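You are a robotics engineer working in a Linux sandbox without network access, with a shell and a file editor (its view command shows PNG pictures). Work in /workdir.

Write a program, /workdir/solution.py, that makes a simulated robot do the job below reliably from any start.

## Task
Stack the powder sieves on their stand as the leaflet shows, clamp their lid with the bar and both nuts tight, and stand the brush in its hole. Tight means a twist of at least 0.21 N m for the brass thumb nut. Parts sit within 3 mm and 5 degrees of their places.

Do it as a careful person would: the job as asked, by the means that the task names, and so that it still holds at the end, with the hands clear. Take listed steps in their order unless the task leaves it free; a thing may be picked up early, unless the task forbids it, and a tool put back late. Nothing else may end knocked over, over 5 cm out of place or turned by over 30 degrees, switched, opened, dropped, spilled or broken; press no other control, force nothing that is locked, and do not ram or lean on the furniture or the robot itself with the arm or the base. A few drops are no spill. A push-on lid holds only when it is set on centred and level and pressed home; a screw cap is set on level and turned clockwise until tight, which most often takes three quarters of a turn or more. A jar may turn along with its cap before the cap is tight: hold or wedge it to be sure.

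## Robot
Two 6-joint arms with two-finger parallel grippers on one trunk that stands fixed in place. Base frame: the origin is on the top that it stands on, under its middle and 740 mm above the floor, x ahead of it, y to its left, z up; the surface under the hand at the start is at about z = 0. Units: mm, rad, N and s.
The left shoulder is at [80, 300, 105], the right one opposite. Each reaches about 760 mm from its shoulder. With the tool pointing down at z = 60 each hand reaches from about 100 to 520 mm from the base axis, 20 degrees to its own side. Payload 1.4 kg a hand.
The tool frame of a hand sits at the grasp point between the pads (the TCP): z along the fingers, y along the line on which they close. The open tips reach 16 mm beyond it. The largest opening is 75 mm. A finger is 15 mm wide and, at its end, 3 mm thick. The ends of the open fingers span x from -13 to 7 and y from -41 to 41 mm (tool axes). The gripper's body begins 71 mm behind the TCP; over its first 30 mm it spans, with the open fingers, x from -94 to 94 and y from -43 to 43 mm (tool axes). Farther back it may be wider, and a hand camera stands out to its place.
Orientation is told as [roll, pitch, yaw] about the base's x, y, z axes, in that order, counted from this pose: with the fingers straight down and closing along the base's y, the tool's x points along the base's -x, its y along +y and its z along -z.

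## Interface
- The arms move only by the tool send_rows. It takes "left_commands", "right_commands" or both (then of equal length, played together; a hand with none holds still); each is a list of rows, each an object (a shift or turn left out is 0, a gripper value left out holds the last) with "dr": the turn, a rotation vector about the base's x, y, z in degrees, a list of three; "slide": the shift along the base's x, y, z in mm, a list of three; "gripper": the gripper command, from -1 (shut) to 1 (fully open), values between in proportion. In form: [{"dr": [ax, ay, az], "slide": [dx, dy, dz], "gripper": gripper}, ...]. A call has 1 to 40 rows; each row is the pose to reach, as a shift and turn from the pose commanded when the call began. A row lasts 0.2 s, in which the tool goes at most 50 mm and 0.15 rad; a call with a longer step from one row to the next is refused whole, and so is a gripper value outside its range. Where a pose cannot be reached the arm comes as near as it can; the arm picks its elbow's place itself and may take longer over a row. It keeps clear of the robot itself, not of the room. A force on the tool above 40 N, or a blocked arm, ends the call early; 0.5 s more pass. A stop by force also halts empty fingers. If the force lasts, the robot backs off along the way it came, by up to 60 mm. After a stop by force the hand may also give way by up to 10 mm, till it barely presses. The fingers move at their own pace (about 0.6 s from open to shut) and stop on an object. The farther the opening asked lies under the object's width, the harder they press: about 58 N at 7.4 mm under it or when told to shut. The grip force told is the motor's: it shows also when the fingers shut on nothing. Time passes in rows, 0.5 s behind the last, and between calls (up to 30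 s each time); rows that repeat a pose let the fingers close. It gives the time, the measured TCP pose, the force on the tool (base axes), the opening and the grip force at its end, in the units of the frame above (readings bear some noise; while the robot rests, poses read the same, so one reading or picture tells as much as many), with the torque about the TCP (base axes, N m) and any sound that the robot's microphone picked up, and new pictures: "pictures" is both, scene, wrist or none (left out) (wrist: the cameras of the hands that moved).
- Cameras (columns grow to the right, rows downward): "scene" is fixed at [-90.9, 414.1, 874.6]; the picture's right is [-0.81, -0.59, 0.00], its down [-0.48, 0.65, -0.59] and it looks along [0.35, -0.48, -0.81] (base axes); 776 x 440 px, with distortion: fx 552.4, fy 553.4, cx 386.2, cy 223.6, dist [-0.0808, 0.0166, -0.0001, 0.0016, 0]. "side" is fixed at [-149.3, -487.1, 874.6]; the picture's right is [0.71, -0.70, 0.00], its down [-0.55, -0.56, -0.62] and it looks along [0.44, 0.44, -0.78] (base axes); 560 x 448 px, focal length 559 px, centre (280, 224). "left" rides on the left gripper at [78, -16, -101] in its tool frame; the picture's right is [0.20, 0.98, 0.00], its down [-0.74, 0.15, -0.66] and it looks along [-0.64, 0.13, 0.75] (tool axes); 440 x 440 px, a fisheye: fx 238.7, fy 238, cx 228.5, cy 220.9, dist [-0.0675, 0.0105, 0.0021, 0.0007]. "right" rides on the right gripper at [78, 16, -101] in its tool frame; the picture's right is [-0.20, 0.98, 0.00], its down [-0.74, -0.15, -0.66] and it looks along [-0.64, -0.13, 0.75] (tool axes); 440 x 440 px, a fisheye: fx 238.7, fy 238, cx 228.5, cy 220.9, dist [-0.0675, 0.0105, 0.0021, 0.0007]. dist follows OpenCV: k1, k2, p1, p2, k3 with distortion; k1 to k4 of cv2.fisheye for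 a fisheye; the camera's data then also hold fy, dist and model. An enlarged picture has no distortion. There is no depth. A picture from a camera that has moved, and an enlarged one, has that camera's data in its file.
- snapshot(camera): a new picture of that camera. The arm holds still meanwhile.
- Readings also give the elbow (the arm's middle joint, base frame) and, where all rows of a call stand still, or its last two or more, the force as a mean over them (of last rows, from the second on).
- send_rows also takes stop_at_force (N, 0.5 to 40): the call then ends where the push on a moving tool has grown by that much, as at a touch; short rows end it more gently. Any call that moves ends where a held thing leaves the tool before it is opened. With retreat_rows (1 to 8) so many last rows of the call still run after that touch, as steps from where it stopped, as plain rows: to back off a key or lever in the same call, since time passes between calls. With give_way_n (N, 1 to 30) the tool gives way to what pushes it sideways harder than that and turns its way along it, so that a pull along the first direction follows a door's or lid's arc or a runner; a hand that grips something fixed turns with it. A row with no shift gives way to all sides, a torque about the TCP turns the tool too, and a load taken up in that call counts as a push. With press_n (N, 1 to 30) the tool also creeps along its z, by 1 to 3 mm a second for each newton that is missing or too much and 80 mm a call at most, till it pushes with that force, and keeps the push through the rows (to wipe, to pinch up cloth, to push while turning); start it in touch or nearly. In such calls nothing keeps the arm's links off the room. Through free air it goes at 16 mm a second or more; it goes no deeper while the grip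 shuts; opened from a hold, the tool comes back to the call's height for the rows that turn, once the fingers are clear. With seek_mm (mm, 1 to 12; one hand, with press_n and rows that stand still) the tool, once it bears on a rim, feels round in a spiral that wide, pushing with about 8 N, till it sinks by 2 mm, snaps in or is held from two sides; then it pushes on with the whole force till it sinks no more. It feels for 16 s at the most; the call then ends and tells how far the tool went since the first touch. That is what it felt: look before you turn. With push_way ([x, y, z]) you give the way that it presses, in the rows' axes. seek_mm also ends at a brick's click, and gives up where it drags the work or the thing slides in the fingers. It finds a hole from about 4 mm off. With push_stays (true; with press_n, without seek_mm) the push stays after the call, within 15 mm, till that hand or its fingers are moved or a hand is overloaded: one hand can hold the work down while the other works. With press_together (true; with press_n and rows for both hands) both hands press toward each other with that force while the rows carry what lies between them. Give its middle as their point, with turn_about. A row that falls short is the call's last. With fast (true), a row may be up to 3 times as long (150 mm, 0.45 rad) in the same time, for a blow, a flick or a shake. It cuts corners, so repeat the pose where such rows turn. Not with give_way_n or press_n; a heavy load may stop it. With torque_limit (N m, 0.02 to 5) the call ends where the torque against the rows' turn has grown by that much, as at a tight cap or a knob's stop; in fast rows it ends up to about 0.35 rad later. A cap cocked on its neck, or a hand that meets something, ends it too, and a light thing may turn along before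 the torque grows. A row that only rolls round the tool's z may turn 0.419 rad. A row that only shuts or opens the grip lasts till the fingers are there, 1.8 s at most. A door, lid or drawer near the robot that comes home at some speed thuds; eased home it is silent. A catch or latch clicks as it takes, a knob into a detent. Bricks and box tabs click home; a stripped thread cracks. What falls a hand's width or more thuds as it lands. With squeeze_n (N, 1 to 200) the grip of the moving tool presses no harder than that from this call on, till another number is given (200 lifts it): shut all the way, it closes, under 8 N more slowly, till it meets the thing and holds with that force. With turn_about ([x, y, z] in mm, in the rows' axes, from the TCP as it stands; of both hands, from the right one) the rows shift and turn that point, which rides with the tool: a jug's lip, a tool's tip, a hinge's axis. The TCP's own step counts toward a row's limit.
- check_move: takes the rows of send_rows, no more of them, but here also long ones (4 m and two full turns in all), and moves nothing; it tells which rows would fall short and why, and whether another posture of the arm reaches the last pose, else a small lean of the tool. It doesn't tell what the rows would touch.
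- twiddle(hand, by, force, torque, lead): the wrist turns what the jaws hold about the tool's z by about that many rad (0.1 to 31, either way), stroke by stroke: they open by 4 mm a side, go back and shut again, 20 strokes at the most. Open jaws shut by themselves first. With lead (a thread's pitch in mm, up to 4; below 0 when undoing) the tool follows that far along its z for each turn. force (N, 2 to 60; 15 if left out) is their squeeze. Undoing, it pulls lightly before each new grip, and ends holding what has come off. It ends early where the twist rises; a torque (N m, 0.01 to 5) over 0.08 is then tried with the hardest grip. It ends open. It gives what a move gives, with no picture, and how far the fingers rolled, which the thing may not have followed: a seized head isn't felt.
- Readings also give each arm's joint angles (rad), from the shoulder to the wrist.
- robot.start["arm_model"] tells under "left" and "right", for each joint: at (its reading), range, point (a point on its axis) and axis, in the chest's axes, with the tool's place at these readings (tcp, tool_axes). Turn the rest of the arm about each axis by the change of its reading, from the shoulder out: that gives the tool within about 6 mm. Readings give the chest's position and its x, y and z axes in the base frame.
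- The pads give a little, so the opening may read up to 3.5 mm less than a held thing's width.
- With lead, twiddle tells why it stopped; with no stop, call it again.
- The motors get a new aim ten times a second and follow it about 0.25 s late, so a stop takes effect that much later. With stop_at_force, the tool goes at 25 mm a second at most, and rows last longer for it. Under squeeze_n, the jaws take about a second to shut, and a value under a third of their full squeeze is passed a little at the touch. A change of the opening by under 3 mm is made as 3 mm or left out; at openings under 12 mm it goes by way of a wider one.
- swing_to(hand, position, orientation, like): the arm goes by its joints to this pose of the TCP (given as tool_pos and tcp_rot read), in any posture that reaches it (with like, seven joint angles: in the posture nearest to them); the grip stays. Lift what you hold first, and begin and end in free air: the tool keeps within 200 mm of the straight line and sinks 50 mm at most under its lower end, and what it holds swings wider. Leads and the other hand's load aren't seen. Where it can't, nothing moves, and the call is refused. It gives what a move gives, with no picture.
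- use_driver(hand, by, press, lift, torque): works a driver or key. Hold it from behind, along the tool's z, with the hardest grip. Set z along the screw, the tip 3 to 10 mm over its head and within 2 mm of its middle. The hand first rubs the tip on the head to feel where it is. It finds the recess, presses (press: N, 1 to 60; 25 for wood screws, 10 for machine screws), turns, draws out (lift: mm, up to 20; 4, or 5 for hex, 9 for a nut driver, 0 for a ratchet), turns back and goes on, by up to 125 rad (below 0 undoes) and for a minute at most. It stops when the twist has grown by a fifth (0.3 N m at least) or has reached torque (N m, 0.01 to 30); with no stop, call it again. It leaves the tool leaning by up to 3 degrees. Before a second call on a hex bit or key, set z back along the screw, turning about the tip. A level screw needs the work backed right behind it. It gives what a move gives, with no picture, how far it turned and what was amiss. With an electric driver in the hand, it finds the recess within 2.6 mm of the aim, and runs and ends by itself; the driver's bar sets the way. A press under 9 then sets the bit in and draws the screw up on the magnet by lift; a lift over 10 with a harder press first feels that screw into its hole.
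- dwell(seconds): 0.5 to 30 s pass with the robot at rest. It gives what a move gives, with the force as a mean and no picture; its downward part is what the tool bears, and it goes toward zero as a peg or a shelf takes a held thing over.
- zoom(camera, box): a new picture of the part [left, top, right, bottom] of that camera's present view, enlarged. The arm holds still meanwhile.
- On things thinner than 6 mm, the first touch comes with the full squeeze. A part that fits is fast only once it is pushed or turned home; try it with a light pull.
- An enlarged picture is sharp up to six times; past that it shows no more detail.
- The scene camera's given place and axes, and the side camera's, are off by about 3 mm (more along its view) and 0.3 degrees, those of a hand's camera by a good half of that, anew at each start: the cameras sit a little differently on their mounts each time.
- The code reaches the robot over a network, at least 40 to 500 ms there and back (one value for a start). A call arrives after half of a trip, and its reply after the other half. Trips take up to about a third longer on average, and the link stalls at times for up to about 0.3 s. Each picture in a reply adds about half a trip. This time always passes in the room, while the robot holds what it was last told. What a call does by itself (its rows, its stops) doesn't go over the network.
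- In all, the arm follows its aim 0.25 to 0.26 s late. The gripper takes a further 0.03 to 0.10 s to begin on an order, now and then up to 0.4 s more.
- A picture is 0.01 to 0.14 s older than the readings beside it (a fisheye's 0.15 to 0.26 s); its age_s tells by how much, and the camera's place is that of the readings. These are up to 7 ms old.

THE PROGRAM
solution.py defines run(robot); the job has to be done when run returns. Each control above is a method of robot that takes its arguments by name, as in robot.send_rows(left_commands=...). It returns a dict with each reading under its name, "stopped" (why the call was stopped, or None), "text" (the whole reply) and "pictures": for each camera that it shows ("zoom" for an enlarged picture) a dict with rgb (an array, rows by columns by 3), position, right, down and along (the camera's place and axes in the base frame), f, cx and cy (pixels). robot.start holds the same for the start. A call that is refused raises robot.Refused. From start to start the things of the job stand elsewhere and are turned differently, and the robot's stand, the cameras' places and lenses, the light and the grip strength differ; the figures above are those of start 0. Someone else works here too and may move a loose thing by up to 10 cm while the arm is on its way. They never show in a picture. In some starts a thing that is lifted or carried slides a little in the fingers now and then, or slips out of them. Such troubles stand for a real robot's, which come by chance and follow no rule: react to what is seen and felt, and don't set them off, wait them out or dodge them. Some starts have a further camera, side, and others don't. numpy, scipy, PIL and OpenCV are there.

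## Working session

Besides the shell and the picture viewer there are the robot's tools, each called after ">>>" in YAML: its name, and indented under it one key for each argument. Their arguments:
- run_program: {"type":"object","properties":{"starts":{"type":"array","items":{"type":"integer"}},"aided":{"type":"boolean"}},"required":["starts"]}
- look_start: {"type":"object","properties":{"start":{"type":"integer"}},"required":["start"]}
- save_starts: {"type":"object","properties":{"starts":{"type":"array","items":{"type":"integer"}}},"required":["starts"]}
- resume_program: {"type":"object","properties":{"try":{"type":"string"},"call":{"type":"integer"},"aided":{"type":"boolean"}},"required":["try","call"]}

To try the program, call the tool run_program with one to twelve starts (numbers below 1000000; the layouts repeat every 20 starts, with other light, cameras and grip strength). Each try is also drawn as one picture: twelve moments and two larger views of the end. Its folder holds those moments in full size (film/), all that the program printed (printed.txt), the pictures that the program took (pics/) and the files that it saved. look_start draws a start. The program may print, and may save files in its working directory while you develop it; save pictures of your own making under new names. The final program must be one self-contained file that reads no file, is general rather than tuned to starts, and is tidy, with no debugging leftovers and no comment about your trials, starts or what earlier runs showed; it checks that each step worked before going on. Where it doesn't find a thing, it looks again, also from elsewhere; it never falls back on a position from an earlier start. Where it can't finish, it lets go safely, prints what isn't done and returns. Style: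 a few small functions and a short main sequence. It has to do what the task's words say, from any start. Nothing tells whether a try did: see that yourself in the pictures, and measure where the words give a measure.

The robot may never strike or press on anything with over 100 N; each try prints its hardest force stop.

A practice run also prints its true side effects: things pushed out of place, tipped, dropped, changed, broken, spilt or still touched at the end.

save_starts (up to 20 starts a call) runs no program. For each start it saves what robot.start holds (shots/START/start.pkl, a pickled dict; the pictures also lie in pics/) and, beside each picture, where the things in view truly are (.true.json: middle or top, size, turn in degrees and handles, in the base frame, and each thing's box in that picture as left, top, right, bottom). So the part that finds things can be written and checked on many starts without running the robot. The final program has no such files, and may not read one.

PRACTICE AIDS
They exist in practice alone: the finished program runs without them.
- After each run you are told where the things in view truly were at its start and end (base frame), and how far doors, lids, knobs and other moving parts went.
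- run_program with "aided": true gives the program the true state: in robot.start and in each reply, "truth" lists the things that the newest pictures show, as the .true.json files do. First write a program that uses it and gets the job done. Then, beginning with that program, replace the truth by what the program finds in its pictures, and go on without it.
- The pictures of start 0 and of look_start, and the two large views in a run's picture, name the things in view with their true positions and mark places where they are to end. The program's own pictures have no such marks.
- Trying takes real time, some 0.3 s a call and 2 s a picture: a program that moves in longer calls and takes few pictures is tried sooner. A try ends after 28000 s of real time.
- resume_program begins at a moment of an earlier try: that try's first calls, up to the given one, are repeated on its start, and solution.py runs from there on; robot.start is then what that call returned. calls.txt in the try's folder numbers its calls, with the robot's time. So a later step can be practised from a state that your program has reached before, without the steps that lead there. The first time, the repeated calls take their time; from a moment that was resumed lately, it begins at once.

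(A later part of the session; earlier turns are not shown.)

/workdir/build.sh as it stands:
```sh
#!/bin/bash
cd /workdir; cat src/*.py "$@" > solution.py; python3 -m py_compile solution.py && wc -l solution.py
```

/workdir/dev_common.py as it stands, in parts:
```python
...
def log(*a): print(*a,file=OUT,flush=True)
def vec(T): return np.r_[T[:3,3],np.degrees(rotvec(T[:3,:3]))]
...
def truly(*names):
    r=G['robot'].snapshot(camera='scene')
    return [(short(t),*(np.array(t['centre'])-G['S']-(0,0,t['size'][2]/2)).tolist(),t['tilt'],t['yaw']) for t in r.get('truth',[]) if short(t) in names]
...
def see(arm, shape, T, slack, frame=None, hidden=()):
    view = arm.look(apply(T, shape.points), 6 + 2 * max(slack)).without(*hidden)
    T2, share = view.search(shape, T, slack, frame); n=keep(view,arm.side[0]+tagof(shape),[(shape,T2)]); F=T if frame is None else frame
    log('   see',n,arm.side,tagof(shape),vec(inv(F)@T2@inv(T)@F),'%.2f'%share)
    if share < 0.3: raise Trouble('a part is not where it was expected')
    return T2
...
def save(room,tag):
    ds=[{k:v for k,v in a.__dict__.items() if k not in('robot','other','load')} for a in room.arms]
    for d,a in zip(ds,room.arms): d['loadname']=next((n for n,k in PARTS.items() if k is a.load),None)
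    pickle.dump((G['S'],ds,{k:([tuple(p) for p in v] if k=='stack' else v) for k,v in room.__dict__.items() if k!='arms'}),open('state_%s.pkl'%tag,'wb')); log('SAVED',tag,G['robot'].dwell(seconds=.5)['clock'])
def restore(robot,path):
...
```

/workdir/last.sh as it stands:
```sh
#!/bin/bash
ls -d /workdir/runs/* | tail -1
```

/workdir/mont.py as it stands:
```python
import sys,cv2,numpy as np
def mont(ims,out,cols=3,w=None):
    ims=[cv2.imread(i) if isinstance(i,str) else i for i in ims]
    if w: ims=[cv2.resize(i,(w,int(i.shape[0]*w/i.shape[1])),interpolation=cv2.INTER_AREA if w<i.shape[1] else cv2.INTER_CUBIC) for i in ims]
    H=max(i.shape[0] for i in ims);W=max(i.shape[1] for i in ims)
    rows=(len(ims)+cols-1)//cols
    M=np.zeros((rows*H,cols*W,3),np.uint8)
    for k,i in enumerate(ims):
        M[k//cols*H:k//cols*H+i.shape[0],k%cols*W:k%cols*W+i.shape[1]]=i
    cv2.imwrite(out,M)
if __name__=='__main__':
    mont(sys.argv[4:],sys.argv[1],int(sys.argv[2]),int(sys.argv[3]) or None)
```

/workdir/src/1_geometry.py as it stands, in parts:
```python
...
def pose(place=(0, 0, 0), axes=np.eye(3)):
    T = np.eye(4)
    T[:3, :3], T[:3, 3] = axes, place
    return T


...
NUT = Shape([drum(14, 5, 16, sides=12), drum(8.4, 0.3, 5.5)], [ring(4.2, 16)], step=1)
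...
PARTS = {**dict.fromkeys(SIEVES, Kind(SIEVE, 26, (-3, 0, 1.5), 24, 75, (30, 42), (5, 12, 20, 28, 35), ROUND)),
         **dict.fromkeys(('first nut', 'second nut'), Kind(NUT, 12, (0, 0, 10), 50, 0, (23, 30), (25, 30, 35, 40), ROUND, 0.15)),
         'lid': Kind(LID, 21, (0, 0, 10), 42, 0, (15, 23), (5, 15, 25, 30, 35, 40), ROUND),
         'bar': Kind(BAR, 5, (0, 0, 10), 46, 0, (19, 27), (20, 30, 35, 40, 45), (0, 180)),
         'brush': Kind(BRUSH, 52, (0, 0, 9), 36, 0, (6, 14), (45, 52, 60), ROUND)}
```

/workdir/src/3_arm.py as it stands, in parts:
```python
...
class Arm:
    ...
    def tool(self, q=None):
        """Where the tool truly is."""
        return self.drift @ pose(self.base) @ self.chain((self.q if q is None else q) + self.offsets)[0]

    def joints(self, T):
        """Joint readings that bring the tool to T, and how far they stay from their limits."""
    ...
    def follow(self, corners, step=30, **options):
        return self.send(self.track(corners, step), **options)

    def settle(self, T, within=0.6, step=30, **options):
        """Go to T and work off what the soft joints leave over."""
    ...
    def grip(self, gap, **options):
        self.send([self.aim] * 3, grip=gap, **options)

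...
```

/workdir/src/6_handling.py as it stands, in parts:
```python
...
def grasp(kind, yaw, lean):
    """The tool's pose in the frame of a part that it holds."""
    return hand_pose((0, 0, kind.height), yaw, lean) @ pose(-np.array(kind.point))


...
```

```bash
cd $(/workdir/last.sh) && pwd && cut -c1-200 log.txt | tail -72; cat printed.txt | tail -3; grep dwell calls.txt | tail -2;  python3 ../../mont.py /tmp/m.png 6 330 $(ls o*.jpg | tail -n +5)
```

```text
/workdir/runs/024_start2
   see 0 left nut [ 0.11  0.02 -0.06  0.01 -0.09 -0.29] 0.79
   see 1 left stand [ 2.19  0.44  0.69 -0.08 -0.02  0.23] 0.73
   see 2 right stand [-0.01 -0.17 -0.45  0.02 -0.01  0.02] 0.79
   see 3 right nut [ 0.71 -1.15  1.55 -0.07  0.33 -0.44] 0.66
  fused [ -1.08  54.59 226.92   0.15  -0.1  -15.5 ] 
hover [  0.2   55.47 224.03] [ 1.  -1.9  1.3] [0.03, 0.07, -0.03] 24.8 [('nut', -1.0, 55.0, 225.0, 0, 150.0), ('stand', 0.0, -15.0, 11.5, 0, -90.0)]
down13 [ -0.11  55.42 221.23] [ 1.8 -4.3  3.2] [0.08, 0.0, -0.04] 24.8 [('nut', -1.0, 55.0, 222.0, 0, 150.0), ('stand', 0.0, -15.0, 11.5, 0, -90.0)]
down11 [ -0.75  55.1  218.97] [ 1.1 -1.7  3.8] [0.06, 0.04, -0.01] 24.8 [('nut', 0.0, 55.0, 220.0, 0, 150.0), ('stand', 0.0, -15.0, 11.5, 0, -90.0)]
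down9 [ -0.81  55.24 216.79] [ 2.6 -3.1  3.1] [0.06, 0.05, -0.02] 24.8 [('nut', -1.0, 55.0, 218.0, 0, 150.0), ('stand', 0.0, -15.0, 11.5, 0, -90.0)]
down7 [  0.39  55.57 215.36] [ 0.9 -1.9 -0.4] [0.02, 0.02, 0.02] 24.8 [('nut', 0.0, 55.0, 216.0, 0, 150.0), ('stand', 0.0, -15.0, 11.5, 0, -90.0)]
down5 [ -0.8   54.75 214.25] [ 2.8 -2.9  4.2] [0.07, 0.25, -0.01] 24.8 [('nut', 0.0, 55.0, 215.0, 0, 150.0), ('stand', 0.0, -15.0, 11.5, 0, -90.0)]
SAVED down 693.9
turn-30 [  0.52  55.5  213.71] [ 1.1 -2.   6.2] [0.12, 0.27, 0.07] 24.8 [('nut', 0.0, 55.0, 215.0, 0, 135.0), ('stand', 0.0, -15.0, 11.5, 0, -90.0)]
turn-45 [  0.14  55.43 213.92] [ 1.5 -1.6  1.9] [-0.3, 0.04, 0.06] 24.8 [('nut', 0.0, 55.0, 215.0, 0, 120.0), ('stand', 0.0, -15.0, 11.5, 0, -90.0)]
turn-60 [ -0.18  54.72 213.57] [ 1.5 -1.2  3. ] [0.04, 0.38, 0.1] 24.8 [('nut', 0.0, 55.0, 215.0, 0, 106.0), ('stand', 0.0, -15.0, 11.5, 0, -90.0)]
turn-75 [  0.14  54.9  213.5 ] [-3.4  0.5 -9.1] [-0.16, 0.07, 0.08] 24.8 [('nut', 0.0, 55.0, 215.0, 0, 90.0), ('stand', 0.0, -15.0, 11.5, 0, -90.0)]
turn-88 [ -0.46  54.64 213.34] [-0.6 -0.9 -1.8] [0.18, 0.54, 0.07] 24.8 [('nut', -1.0, 55.0, 215.0, 0, 78.0), ('stand', 0.0, -15.0, 12.5, 0, -90.0)]
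open [  2.22  54.94 214.53] [-2.5  1.1 -3.6] [0.0, -0.02, 0.06] 39.8 [('nut', 0.0, 55.0, 215.0, 0, 78.0), ('stand', 0.0, -15.0, 11.5, 0, -90.0)]
SAVED open 705.2
675 693.9 s dwell
694 705.2 s dwell
```

View /tmp/m.png

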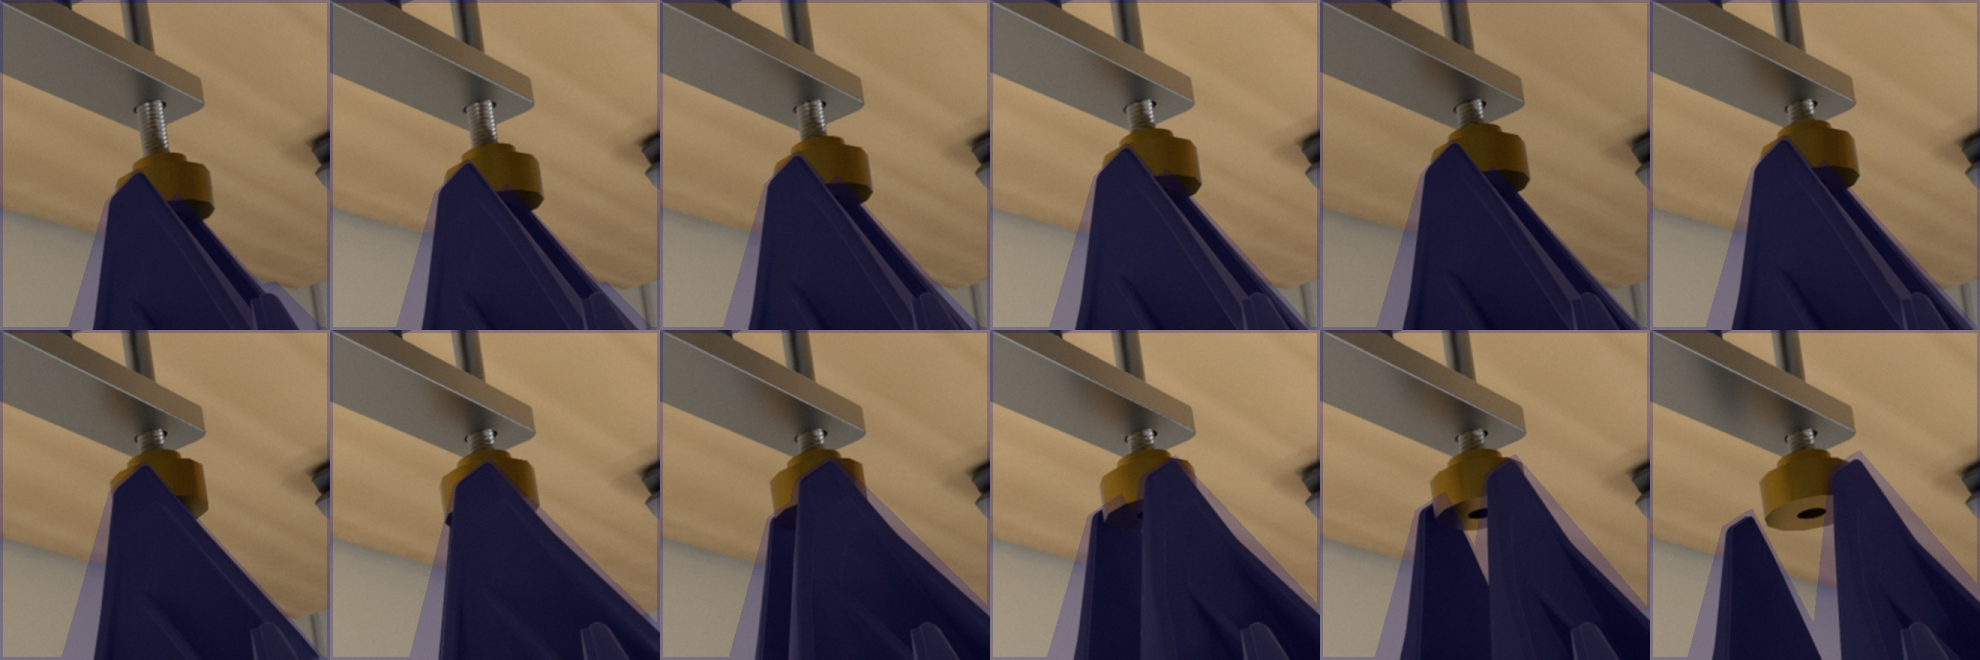

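```bash
cd /workdir && cat > dev_exp.py <<'E'

def rep(a,tag): log(tag,vec(a.tool()@a.held),a.force,a.reply[a.side+'_moment'],a.gap,a.reply[a.side+'_grasp_force'],[t[1:] for t in truly('nut','stand')[::2]])
def arc(a,c0,c1,y0,y1,lean,n=8):
    return a.joints([pose(c0+(c1-c0)*k)@grasp(PARTS['first nut'],y0+(y1-y0)*k,lean) for k in np.linspace(0,1,n+1)[1:]])[0]
def nut_at(a,c): 
    T=see(a,NUT,pose(c),(2,2,2,.02,.02,.15)); return T[:3,3]
def run(robot):
    room=restore(robot,'024_start2/state_open.pkl'); a=room.arms[0]; a.load=None; a.held=inv(grasp(PARTS['first nut'],0,38))
    c0=c1=np.array([0,55,214.]); y0,y1=2,-88
    a.follow(arc(a,c1,c1,y1,y1,38,1)); c1=nut_at(a,c1)
    for i in range(30):
        a.follow(arc(a,c1,c0,y1,y0,38))
        if i%6==0: c0=nut_at(a,c0); a.settle(pose(c0)@grasp(PARTS['first nut'],y0,38),.8)
        a.grip(0,squeeze_n=22)
        c0=c0-Z*.31; c1=c1-Z*.31
        try: r=a.follow(arc(a,c0,c1,y0,y1,38),torque_limit=.3)
        except Trouble: r=True
        rep(a,'stroke%d'%i)
        if r or abs(truly('stand')[0][5]+90)>5: break
        a.grip(42)
        if i%6==0: c1=nut_at(a,c1)
        if i==17: save(room,'near')
    a.grip(42); rep(a,'open'); save(room,'stop')
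E
./build.sh dev_common.py dev_exp.py
```

```text
790 solution.py
```

>>> resume_program:
  try: "024_start2"
  call: 694
  aided: true

```text
start 2: the program ran to its end; ended at 1091 s after 209 calls; force stops 0; side effects: none; picture: runs/025_start2/film.png
truly, at the start (base frame, mm): steel sieve pan middle [208.0, -171.0, 25.0], turned 29.0 degrees; white powder sieve middle [155.0, 148.0, 13.0], turned 101.0 degrees; blue powder sieve middle [335.0, -288.0, 25.0], turned -66.0 degrees; yellow powder sieve middle [361.0, 337.0, 21.0], turned -82.0 degrees; green powder sieve middle [340.0, -160.0, 25.0], turned -90.0 degrees; red powder sieve middle [230.0, 269.0, 25.0], turned 81.0 degrees; black powder sieve middle [441.0, 20.0, 25.0], turned 86.0 degrees; sieve lid middle [181.0, -320.0, 20.0], turned -70.0 degrees; clamp bar middle [420.0, 220.0, 28.0], turned -90.0 degrees; sieve brush middle [420.0, -258.0, 61.0], turned -90.0 degrees; brass thumb nut middle [402.0, -124.0, 20.0], turned 89.0 degrees; brass thumb nut middle [493.0, -53.0, 20.0], turned -63.0 degrees; cream work board middle [350.0, 10.0, 17.0], turned -90.0 degrees; sieve stand middle [280.0, 10.0, 117.0], turned -90.0 degrees; divider middle [315.0, -600.0, 34.0], turned 0.0 degrees; slotted block middle [315.0, -600.0, 10.0], turned 0.0 degrees
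truly, at the end (base frame, mm): steel sieve pan middle [280.0, 25.0, 47.0], turned 44.0 degrees; white powder sieve middle [280.0, 25.0, 67.0], turned 121.0 degrees; blue powder sieve middle [280.0, 25.0, 87.0], turned -29.0 degrees; yellow powder sieve middle [280.0, 25.0, 107.0], turned -145.0 degrees; green powder sieve middle [280.0, 26.0, 127.0], turned -74.0 degrees; red powder sieve middle [279.0, 26.0, 147.0], turned 34.0 degrees; black powder sieve middle [278.0, 26.0, 167.0], turned 119.0 degrees; sieve lid middle [278.0, 26.0, 187.0], turned -11.0 degrees; clamp bar middle [280.0, 26.0, 204.0], turned -89.0 degrees; sieve brush middle [420.0, -258.0, 61.0], turned -90.0 degrees; brass thumb nut middle [280.0, 80.0, 214.0], turned -109.0 degrees; brass thumb nut middle [493.0, -53.0, 20.0], turned -63.0 degrees; sieve stand middle [280.0, 10.0, 117.0], turned -90.0 degrees; cream work board middle [350.0, 10.0, 17.0], turned -90.0 degrees; leaflet middle [622.0, 10.0, 133.0], turned -90.0 degrees
```

```bash
cd $(/workdir/last.sh) && pwd && cut -c1-250 log.txt | tail -72; cat printed.txt | tail -3; grep dwell calls.txt | tail -2
```

```text
/workdir/runs/025_start2
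   see 0 left nut [-0.44 -1.43 -0.67 -0.34 -0.26  2.69] 0.75
   see 1 left nut [-1.06 -0.49  0.53 -0.14 -0.08  2.46] 0.75
stroke0 [ -0.58  56.12 211.46   0.45   0.99 -87.36] [-3.8  1.1 -2.9] [0.08, 0.0, 0.08] 26.2 18.3 [(0.0, 55.0, 215.0, 0, -14.0), (0.0, -15.0, 11.5, 0, -90.0)]
   see 2 left nut [-0.79  0.22 -0.81  0.03 -0.23  2.1 ] 0.73
stroke1 [ -0.45  53.44 212.92   0.48  -0.2  -87.56] [-4.5  2.1  0.1] [0.06, -0.03, 0.1] 25.7 17.9 [(0.0, 55.0, 214.0, 0, -107.0), (0.0, -15.0, 11.5, 0, -90.0)]
stroke2 [ -0.53  54.26 212.11   0.44   0.26 -87.13] [-3.4  0.8 -0.5] [0.08, 0.15, 0.09] 25.5 17.9 [(0.0, 55.0, 214.0, 0, 162.0), (0.0, -15.0, 11.5, 0, -90.0)]
stroke3 [ -0.25  54.08 212.1    0.39  -0.03 -87.01] [-3.   0.5 -4.1] [0.0, 0.19, 0.09] 25.3 17.3 [(0.0, 55.0, 214.0, 0, 72.0), (0.0, -15.0, 11.5, 0, -90.0)]
stroke4 [ -0.45  53.31 211.39   0.2   -0.11 -86.85] [-1.5  0.7  0.2] [0.05, 0.21, 0.1] 25.3 18.3 [(0.0, 55.0, 213.0, 0, -19.0), (0.0, -15.0, 11.5, 0, -90.0)]
stroke5 [ -0.68  53.49 210.9    0.26  -0.17 -87.3 ] [-3.6  0.6  0.2] [0.04, 0.26, 0.08] 25.3 17.8 [(0.0, 55.0, 213.0, 0, -109.0), (0.0, -15.0, 11.5, 0, -90.0)]
   see 3 left nut [ 0.    0.65 -0.4  -0.14 -0.16 -3.84] 0.73
stroke6 [ -0.54  55.96 208.82   0.49   0.63 -87.  ] [-3.9  0.2  0.1] [0.05, 0.18, 0.06] 25.7 18.4 [(0.0, 55.0, 213.0, 0, 161.0), (0.0, -15.0, 11.5, 0, -90.0)]
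   see 4 left nut [ 0.43  0.35 -0.03  0.08 -0.09 -4.13] 0.69
stroke7 [ -0.64  54.04 210.87   0.4   -0.27 -86.67] [-3.   0.8 -0.1] [0.03, 0.21, 0.09] 25.3 18.3 [(0.0, 55.0, 212.0, 0, 71.0), (0.0, -15.0, 11.5, 0, -90.0)]
stroke8 [ -0.59  55.33 209.19   0.54   0.36 -86.61] [-2.7  0.6  0.2] [0.03, 0.23, 0.07] 25.7 17.7 [(0.0, 55.0, 212.0, 0, -18.0), (0.0, -15.0, 11.5, 0, -90.0)]
stroke9 [ -0.32  54.17 209.9    0.18  -0.11 -87.14] [-3.1  0.8  0.1] [0.02, 0.21, 0.1] 25.3 18.4 [(0.0, 55.0, 212.0, 0, -109.0), (0.0, -15.0, 11.5, 0, -90.0)]
stroke10 [ -0.51  54.76 208.82   0.01   0.45 -87.05] [-4.2  1.6 -0.1] [0.05, 0.16, 0.1] 25.7 17.9 [(0.0, 55.0, 212.0, 0, 162.0), (0.0, -15.0, 11.5, 0, -90.0)]
stroke11 [ -0.4   54.16 208.51   0.47   0.58 -86.88] [-2.1  1.8  0.2] [0.06, 0.18, 0.09] 25.7 17.7 [(0.0, 55.0, 211.0, 0, 72.0), (0.0, -15.0, 11.5, 0, -90.0)]
   see 5 left nut [ 0.1  -0.76  0.04 -0.21 -0.16 -3.75] 0.75
stroke12 [ -0.41  54.8  208.12   0.23   0.69 -86.94] [-1.7 -1.2 -2.4] [0.06, 0.16, 0.12] 25.7 17.4 [(0.0, 55.0, 211.0, 0, -18.0), (0.0, -15.0, 11.5, 0, -90.0)]
   see 6 left nut [ 0.62  0.54 -0.14  0.05 -0.12 -3.78] 0.70
stroke13 [ -0.65  55.22 208.71   0.04   0.26 -87.  ] [-3.4  1.5  0.2] [0.04, 0.15, 0.11] 25.3 18.6 [(0.0, 55.0, 211.0, 0, -109.0), (0.0, -15.0, 11.5, 0, -90.0)]
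stroke14 [ -0.38  53.34 208.51  -0.32  -0.02 -87.17] [-2.5 -0.3  0.4] [0.01, 0.16, 0.09] 25.3 17.5 [(0.0, 55.0, 210.0, 0, 161.0), (0.0, -15.0, 11.5, 0, -90.0)]
stroke15 [ -0.55  54.18 207.41   0.14   0.35 -87.  ] [-3.3  0.3 -0.3] [0.06, 0.18, 0.12] 25.7 17.5 [(0.0, 55.0, 210.0, 0, 71.0), (0.0, -15.0, 11.5, 0, -90.0)]
stroke16 [ -0.89  55.12 208.23   0.2    0.45 -87.23] [-2.   0.5  0.8] [-0.01, 0.18, 0.12] 25.3 18.1 [(0.0, 55.0, 210.0, 0, -19.0), (0.0, -15.0, 11.5, 0, -90.0)]
stroke17 [ -0.5   54.28 207.29   0.19  -0.11 -86.97] [-3.7  1.3 -0.4] [0.1, 0.13, 0.06] 25.3 18.0 [(0.0, 55.0, 209.0, 0, -109.0), (0.0, -15.0, 11.5, 0, -90.0)]
SAVED near 938.3
   see 7 left nut [ 0.13  0.07  0.31 -0.32 -0.34 -4.13] 0.72
stroke18 [ -0.69  54.57 206.7    0.56   0.17 -87.02] [-3.3  1.1 -1. ] [0.04, 0.22, 0.11] 25.7 17.9 [(0.0, 55.0, 209.0, 0, 161.0), (0.0, -15.0, 11.5, 0, -90.0)]
   see 8 left nut [-0.08  0.06  0.13  0.05 -0.02 -4.53] 0.70
stroke19 [ -0.59  55.21 206.42   0.21   0.45 -87.12] [-2.7  0.1  0.9] [0.0, 0.18, 0.07] 25.7 17.7 [(0.0, 55.0, 209.0, 0, 71.0), (0.0, -15.0, 11.5, 0, -90.0)]
stroke20 [ -0.47  53.88 206.4   -0.05  -0.16 -87.07] [-3.7  0.6  0.6] [0.02, 0.17, 0.11] 25.3 18.7 [(0.0, 55.0, 208.0, 0, -19.0), (0.0, -15.0, 11.5, 0, -90.0)]
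stroke21 [ -0.48  55.64 205.53  -0.2    0.37 -87.12] [-3.1  0.2  0. ] [0.03, 0.19, 0.06] 25.7 17.6 [(0.0, 55.0, 208.0, 0, -109.0), (0.0, -15.0, 11.5, 0, -90.0)]
stroke22 [ -0.37  54.98 206.11   0.35   0.17 -87.13] [-3.5  1.   0.5] [0.01, 0.15, 0.1] 25.3 18.2 [(0.0, 55.0, 208.0, 0, 161.0), (0.0, -15.0, 11.5, 0, -90.0)]
stroke23 [ -0.26  54.31 206.39  -0.01  -0.11 -86.96] [-1.7 -1.1  0.4] [0.04, 0.18, 0.08] 25.3 18.0 [(0.0, 55.0, 207.0, 0, 71.0), (0.0, -15.0, 11.5, 0, -90.0)]
   see 9 left nut [ 0.08  0.25 -0.21 -0.2  -0.28 -4.1 ] 0.69
stroke24 [ -0.36  54.54 205.2    0.17  -0.1  -87.26] [-5.7  2.2  0.1] [-0.17, -0.08, 0.07] 25.3 18.3 [(0.0, 55.0, 207.0, 0, -19.0), (0.0, -15.0, 11.5, 0, -90.0)]
   see 10 left nut [-0.13 -0.06 -0.39  0.05 -0.09 -4.93] 0.69
stroke25 [ -0.49  53.95 204.9    0.11  -0.04 -87.21] [-2.7  0.7  0.3] [0.05, 0.19, 0.09] 25.3 18.4 [(0.0, 55.0, 207.0, 0, -109.0), (0.0, -15.0, 11.5, 0, -90.0)]
stroke26 [ -0.15  54.85 203.31   0.2    0.29 -87.04] [-3.4 -0.2  0. ] [0.02, 0.2, 0.11] 25.7 18.4 [(0.0, 55.0, 207.0, 0, 161.0), (0.0, -15.0, 11.5, 0, -90.0)]
stroke27 [ -0.15  54.08 204.71   0.08   0.15 -87.15] [-2.2 -1.2 -0.3] [0.09, 0.11, 0.13] 25.3 18.2 [(0.0, 55.0, 206.0, 0, 71.0), (0.0, -15.0, 11.5, 0, -90.0)]
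stroke28 [ -0.53  54.57 203.     0.21   0.29 -86.98] [-3.1  0.7 -0.3] [0.02, 0.21, 0.08] 25.7 18.1 [(0.0, 55.0, 206.0, 0, -19.0), (0.0, -15.0, 11.5, 0, -90.0)]
stroke29 [ -0.63  54.02 204.39   0.07  -0.17 -87.  ] [-3.1  0.6 -0.6] [0.07, 0.14, 0.08] 25.3 17.7 [(0.0, 55.0, 206.0, 0, -109.0), (0.0, -15.0, 11.5, 0, -90.0)]
open [  0.22  54.07 204.32   0.47  -0.54 -87.95] [-1.8  0.4 -1.5] [-0.01, -0.03, 0.04] 42.3 0.0 [(0.0, 55.0, 206.0, 0, -109.0), (0.0, -15.0, 11.5, 0, -90.0)]
SAVED stop 1091.1
820 938.3 s dwell
903 1091.1 s dwell
```

```bash
cd /workdir && ls -la . src runs | head -100
```

```text
.:
total 220
drwxr-xr-x 10 agent agent  4096 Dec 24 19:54 .
drwxr-xr-x 22 root  root   4096 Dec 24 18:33 ..
drwxr-xr-x  2 agent agent  4096 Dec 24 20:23 __pycache__
-rw-r--r--  1 agent agent   907 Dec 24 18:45 ana.py
-rwxr-xr-x  1 agent agent   113 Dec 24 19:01 build.sh
-rw-r--r--  1 agent agent  5071 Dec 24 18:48 common.py
-rw-r--r--  1 agent agent  3805 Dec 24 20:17 dev_common.py
-rw-r--r--  1 agent agent  1170 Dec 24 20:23 dev_exp.py
-rw-r--r--  1 agent agent  2772 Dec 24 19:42 dev_exp_lidbar.py
-rw-r--r--  1 agent agent  4358 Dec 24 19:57 dev_job.py
-rw-r--r--  1 agent agent  4959 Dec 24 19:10 dev_place.py
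-rw-r--r--  1 agent agent  1764 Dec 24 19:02 dev_survey.py
-rw-r--r--  1 agent agent  2669 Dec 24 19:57 dev_util.py
-rw-r--r--  1 agent agent   491 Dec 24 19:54 devlib.py
-rw-r--r--  1 agent agent   983 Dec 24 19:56 dims.py
-rw-r--r--  1 agent agent  2178 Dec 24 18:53 exp.py
-rw-r--r--  1 agent agent  1510 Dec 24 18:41 kin.py
-rwxr-xr-x  1 agent agent    44 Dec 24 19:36 last.sh
-rw-r--r--  1 agent agent   638 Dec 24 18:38 mont.py
drwxr-xr-x  2 agent agent  4096 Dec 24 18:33 pics
drwxr-xr-x 28 agent agent  4096 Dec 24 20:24 runs
drwxr-xr-x 22 agent agent  4096 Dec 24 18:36 shots
-rw-r--r--  1 agent agent 41391 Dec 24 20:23 solution.py
drwxr-xr-x  2 agent agent  4096 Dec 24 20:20 src
drwxr-xr-x  2 agent agent  4096 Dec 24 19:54 src_old
drwxr-xr-x  3 agent agent  4096 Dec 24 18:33 start0
-rw-r--r--  1 agent agent   876 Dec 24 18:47 t1.py
-rw-r--r--  1 agent agent   808 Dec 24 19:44 t10.py
-rw-r--r--  1 agent agent  1055 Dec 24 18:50 t2.py
-rw-r--r--  1 agent agent  1686 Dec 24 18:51 t3.py
-rw-r--r--  1 agent agent  1317 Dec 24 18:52 t4.py
-rw-r--r--  1 agent agent   688 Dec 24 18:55 t5.py
-rw-r--r--  1 agent agent   402 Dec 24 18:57 t6.py
-rw-r--r--  1 agent agent  1933 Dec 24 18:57 t7.py
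-rw-r--r--  1 agent agent   956 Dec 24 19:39 t8.py
-rw-r--r--  1 agent agent   464 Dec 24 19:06 t9.py
-rw-r--r--  1 agent agent   262 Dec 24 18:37 truthlib.py
drwxr-xr-x  2 agent agent  4096 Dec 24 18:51 v
-rw-r--r--  1 agent agent  6348 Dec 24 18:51 vis.py

runs:
total 120
drwxr-xr-x 28 agent agent  4096 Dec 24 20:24 .
drwxr-xr-x 10 agent agent  4096 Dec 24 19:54 ..
drwxr-xr-x  4 agent agent  4096 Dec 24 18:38 002_start8
drwxr-xr-x  4 agent agent  4096 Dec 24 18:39 003_start8
drwxr-xr-x  4 agent agent  4096 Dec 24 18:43 004_start8
drwxr-xr-x  4 agent agent  4096 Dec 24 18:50 005_start2
drwxr-xr-x  4 agent agent  4096 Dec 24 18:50 005_start7
drwxr-xr-x  4 agent agent  4096 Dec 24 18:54 006_start8
drwxr-xr-x  4 agent agent  4096 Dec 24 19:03 007_start0
drwxr-xr-x  4 agent agent  4096 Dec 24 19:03 007_start3
drwxr-xr-x  4 agent agent  4096 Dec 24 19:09 008_start2
drwxr-xr-x  4 agent agent  4096 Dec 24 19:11 009_start2
drwxr-xr-x  4 agent agent  4096 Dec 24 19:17 010_start2
drwxr-xr-x  4 agent agent 12288 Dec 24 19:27 011_start2
drwxr-xr-x  4 agent agent  4096 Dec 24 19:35 012_start2
drwxr-xr-x  4 agent agent  4096 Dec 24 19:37 013_start2
drwxr-xr-x  3 agent agent  4096 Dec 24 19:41 014_start2
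drwxr-xr-x  4 agent agent  4096 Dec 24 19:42 015_start2
drwxr-xr-x  4 agent agent  4096 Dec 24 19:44 016_start2
drwxr-xr-x  4 agent agent  4096 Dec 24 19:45 017_start2
drwxr-xr-x  4 agent agent  4096 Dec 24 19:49 018_start2
drwxr-xr-x  4 agent agent  4096 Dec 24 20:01 019_start2
drwxr-xr-x  4 agent agent  4096 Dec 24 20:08 020_start2
drwxr-xr-x  4 agent agent  4096 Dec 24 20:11 021_start2
drwxr-xr-x  4 agent agent  4096 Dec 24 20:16 022_start2
drwxr-xr-x  4 agent agent  4096 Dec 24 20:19 023_start2
drwxr-xr-x  4 agent agent  4096 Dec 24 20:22 024_start2
drwxr-xr-x  4 agent agent  4096 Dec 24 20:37 025_start2

src:
total 48
drwxr-xr-x  2 agent agent  4096 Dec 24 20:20 .
drwxr-xr-x 10 agent agent  4096 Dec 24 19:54 ..
-rw-r--r--  1 agent agent  7712 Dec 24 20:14 1_geometry.py
-rw-r--r--  1 agent agent  7446 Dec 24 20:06 2_vision.py
-rw-r--r--  1 agent agent 11638 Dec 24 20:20 3_arm.py
-rw-r--r--  1 agent agent  3891 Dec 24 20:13 4_room.py
-rw-r--r--  1 agent agent  5729 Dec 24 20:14 6_handling.py
```

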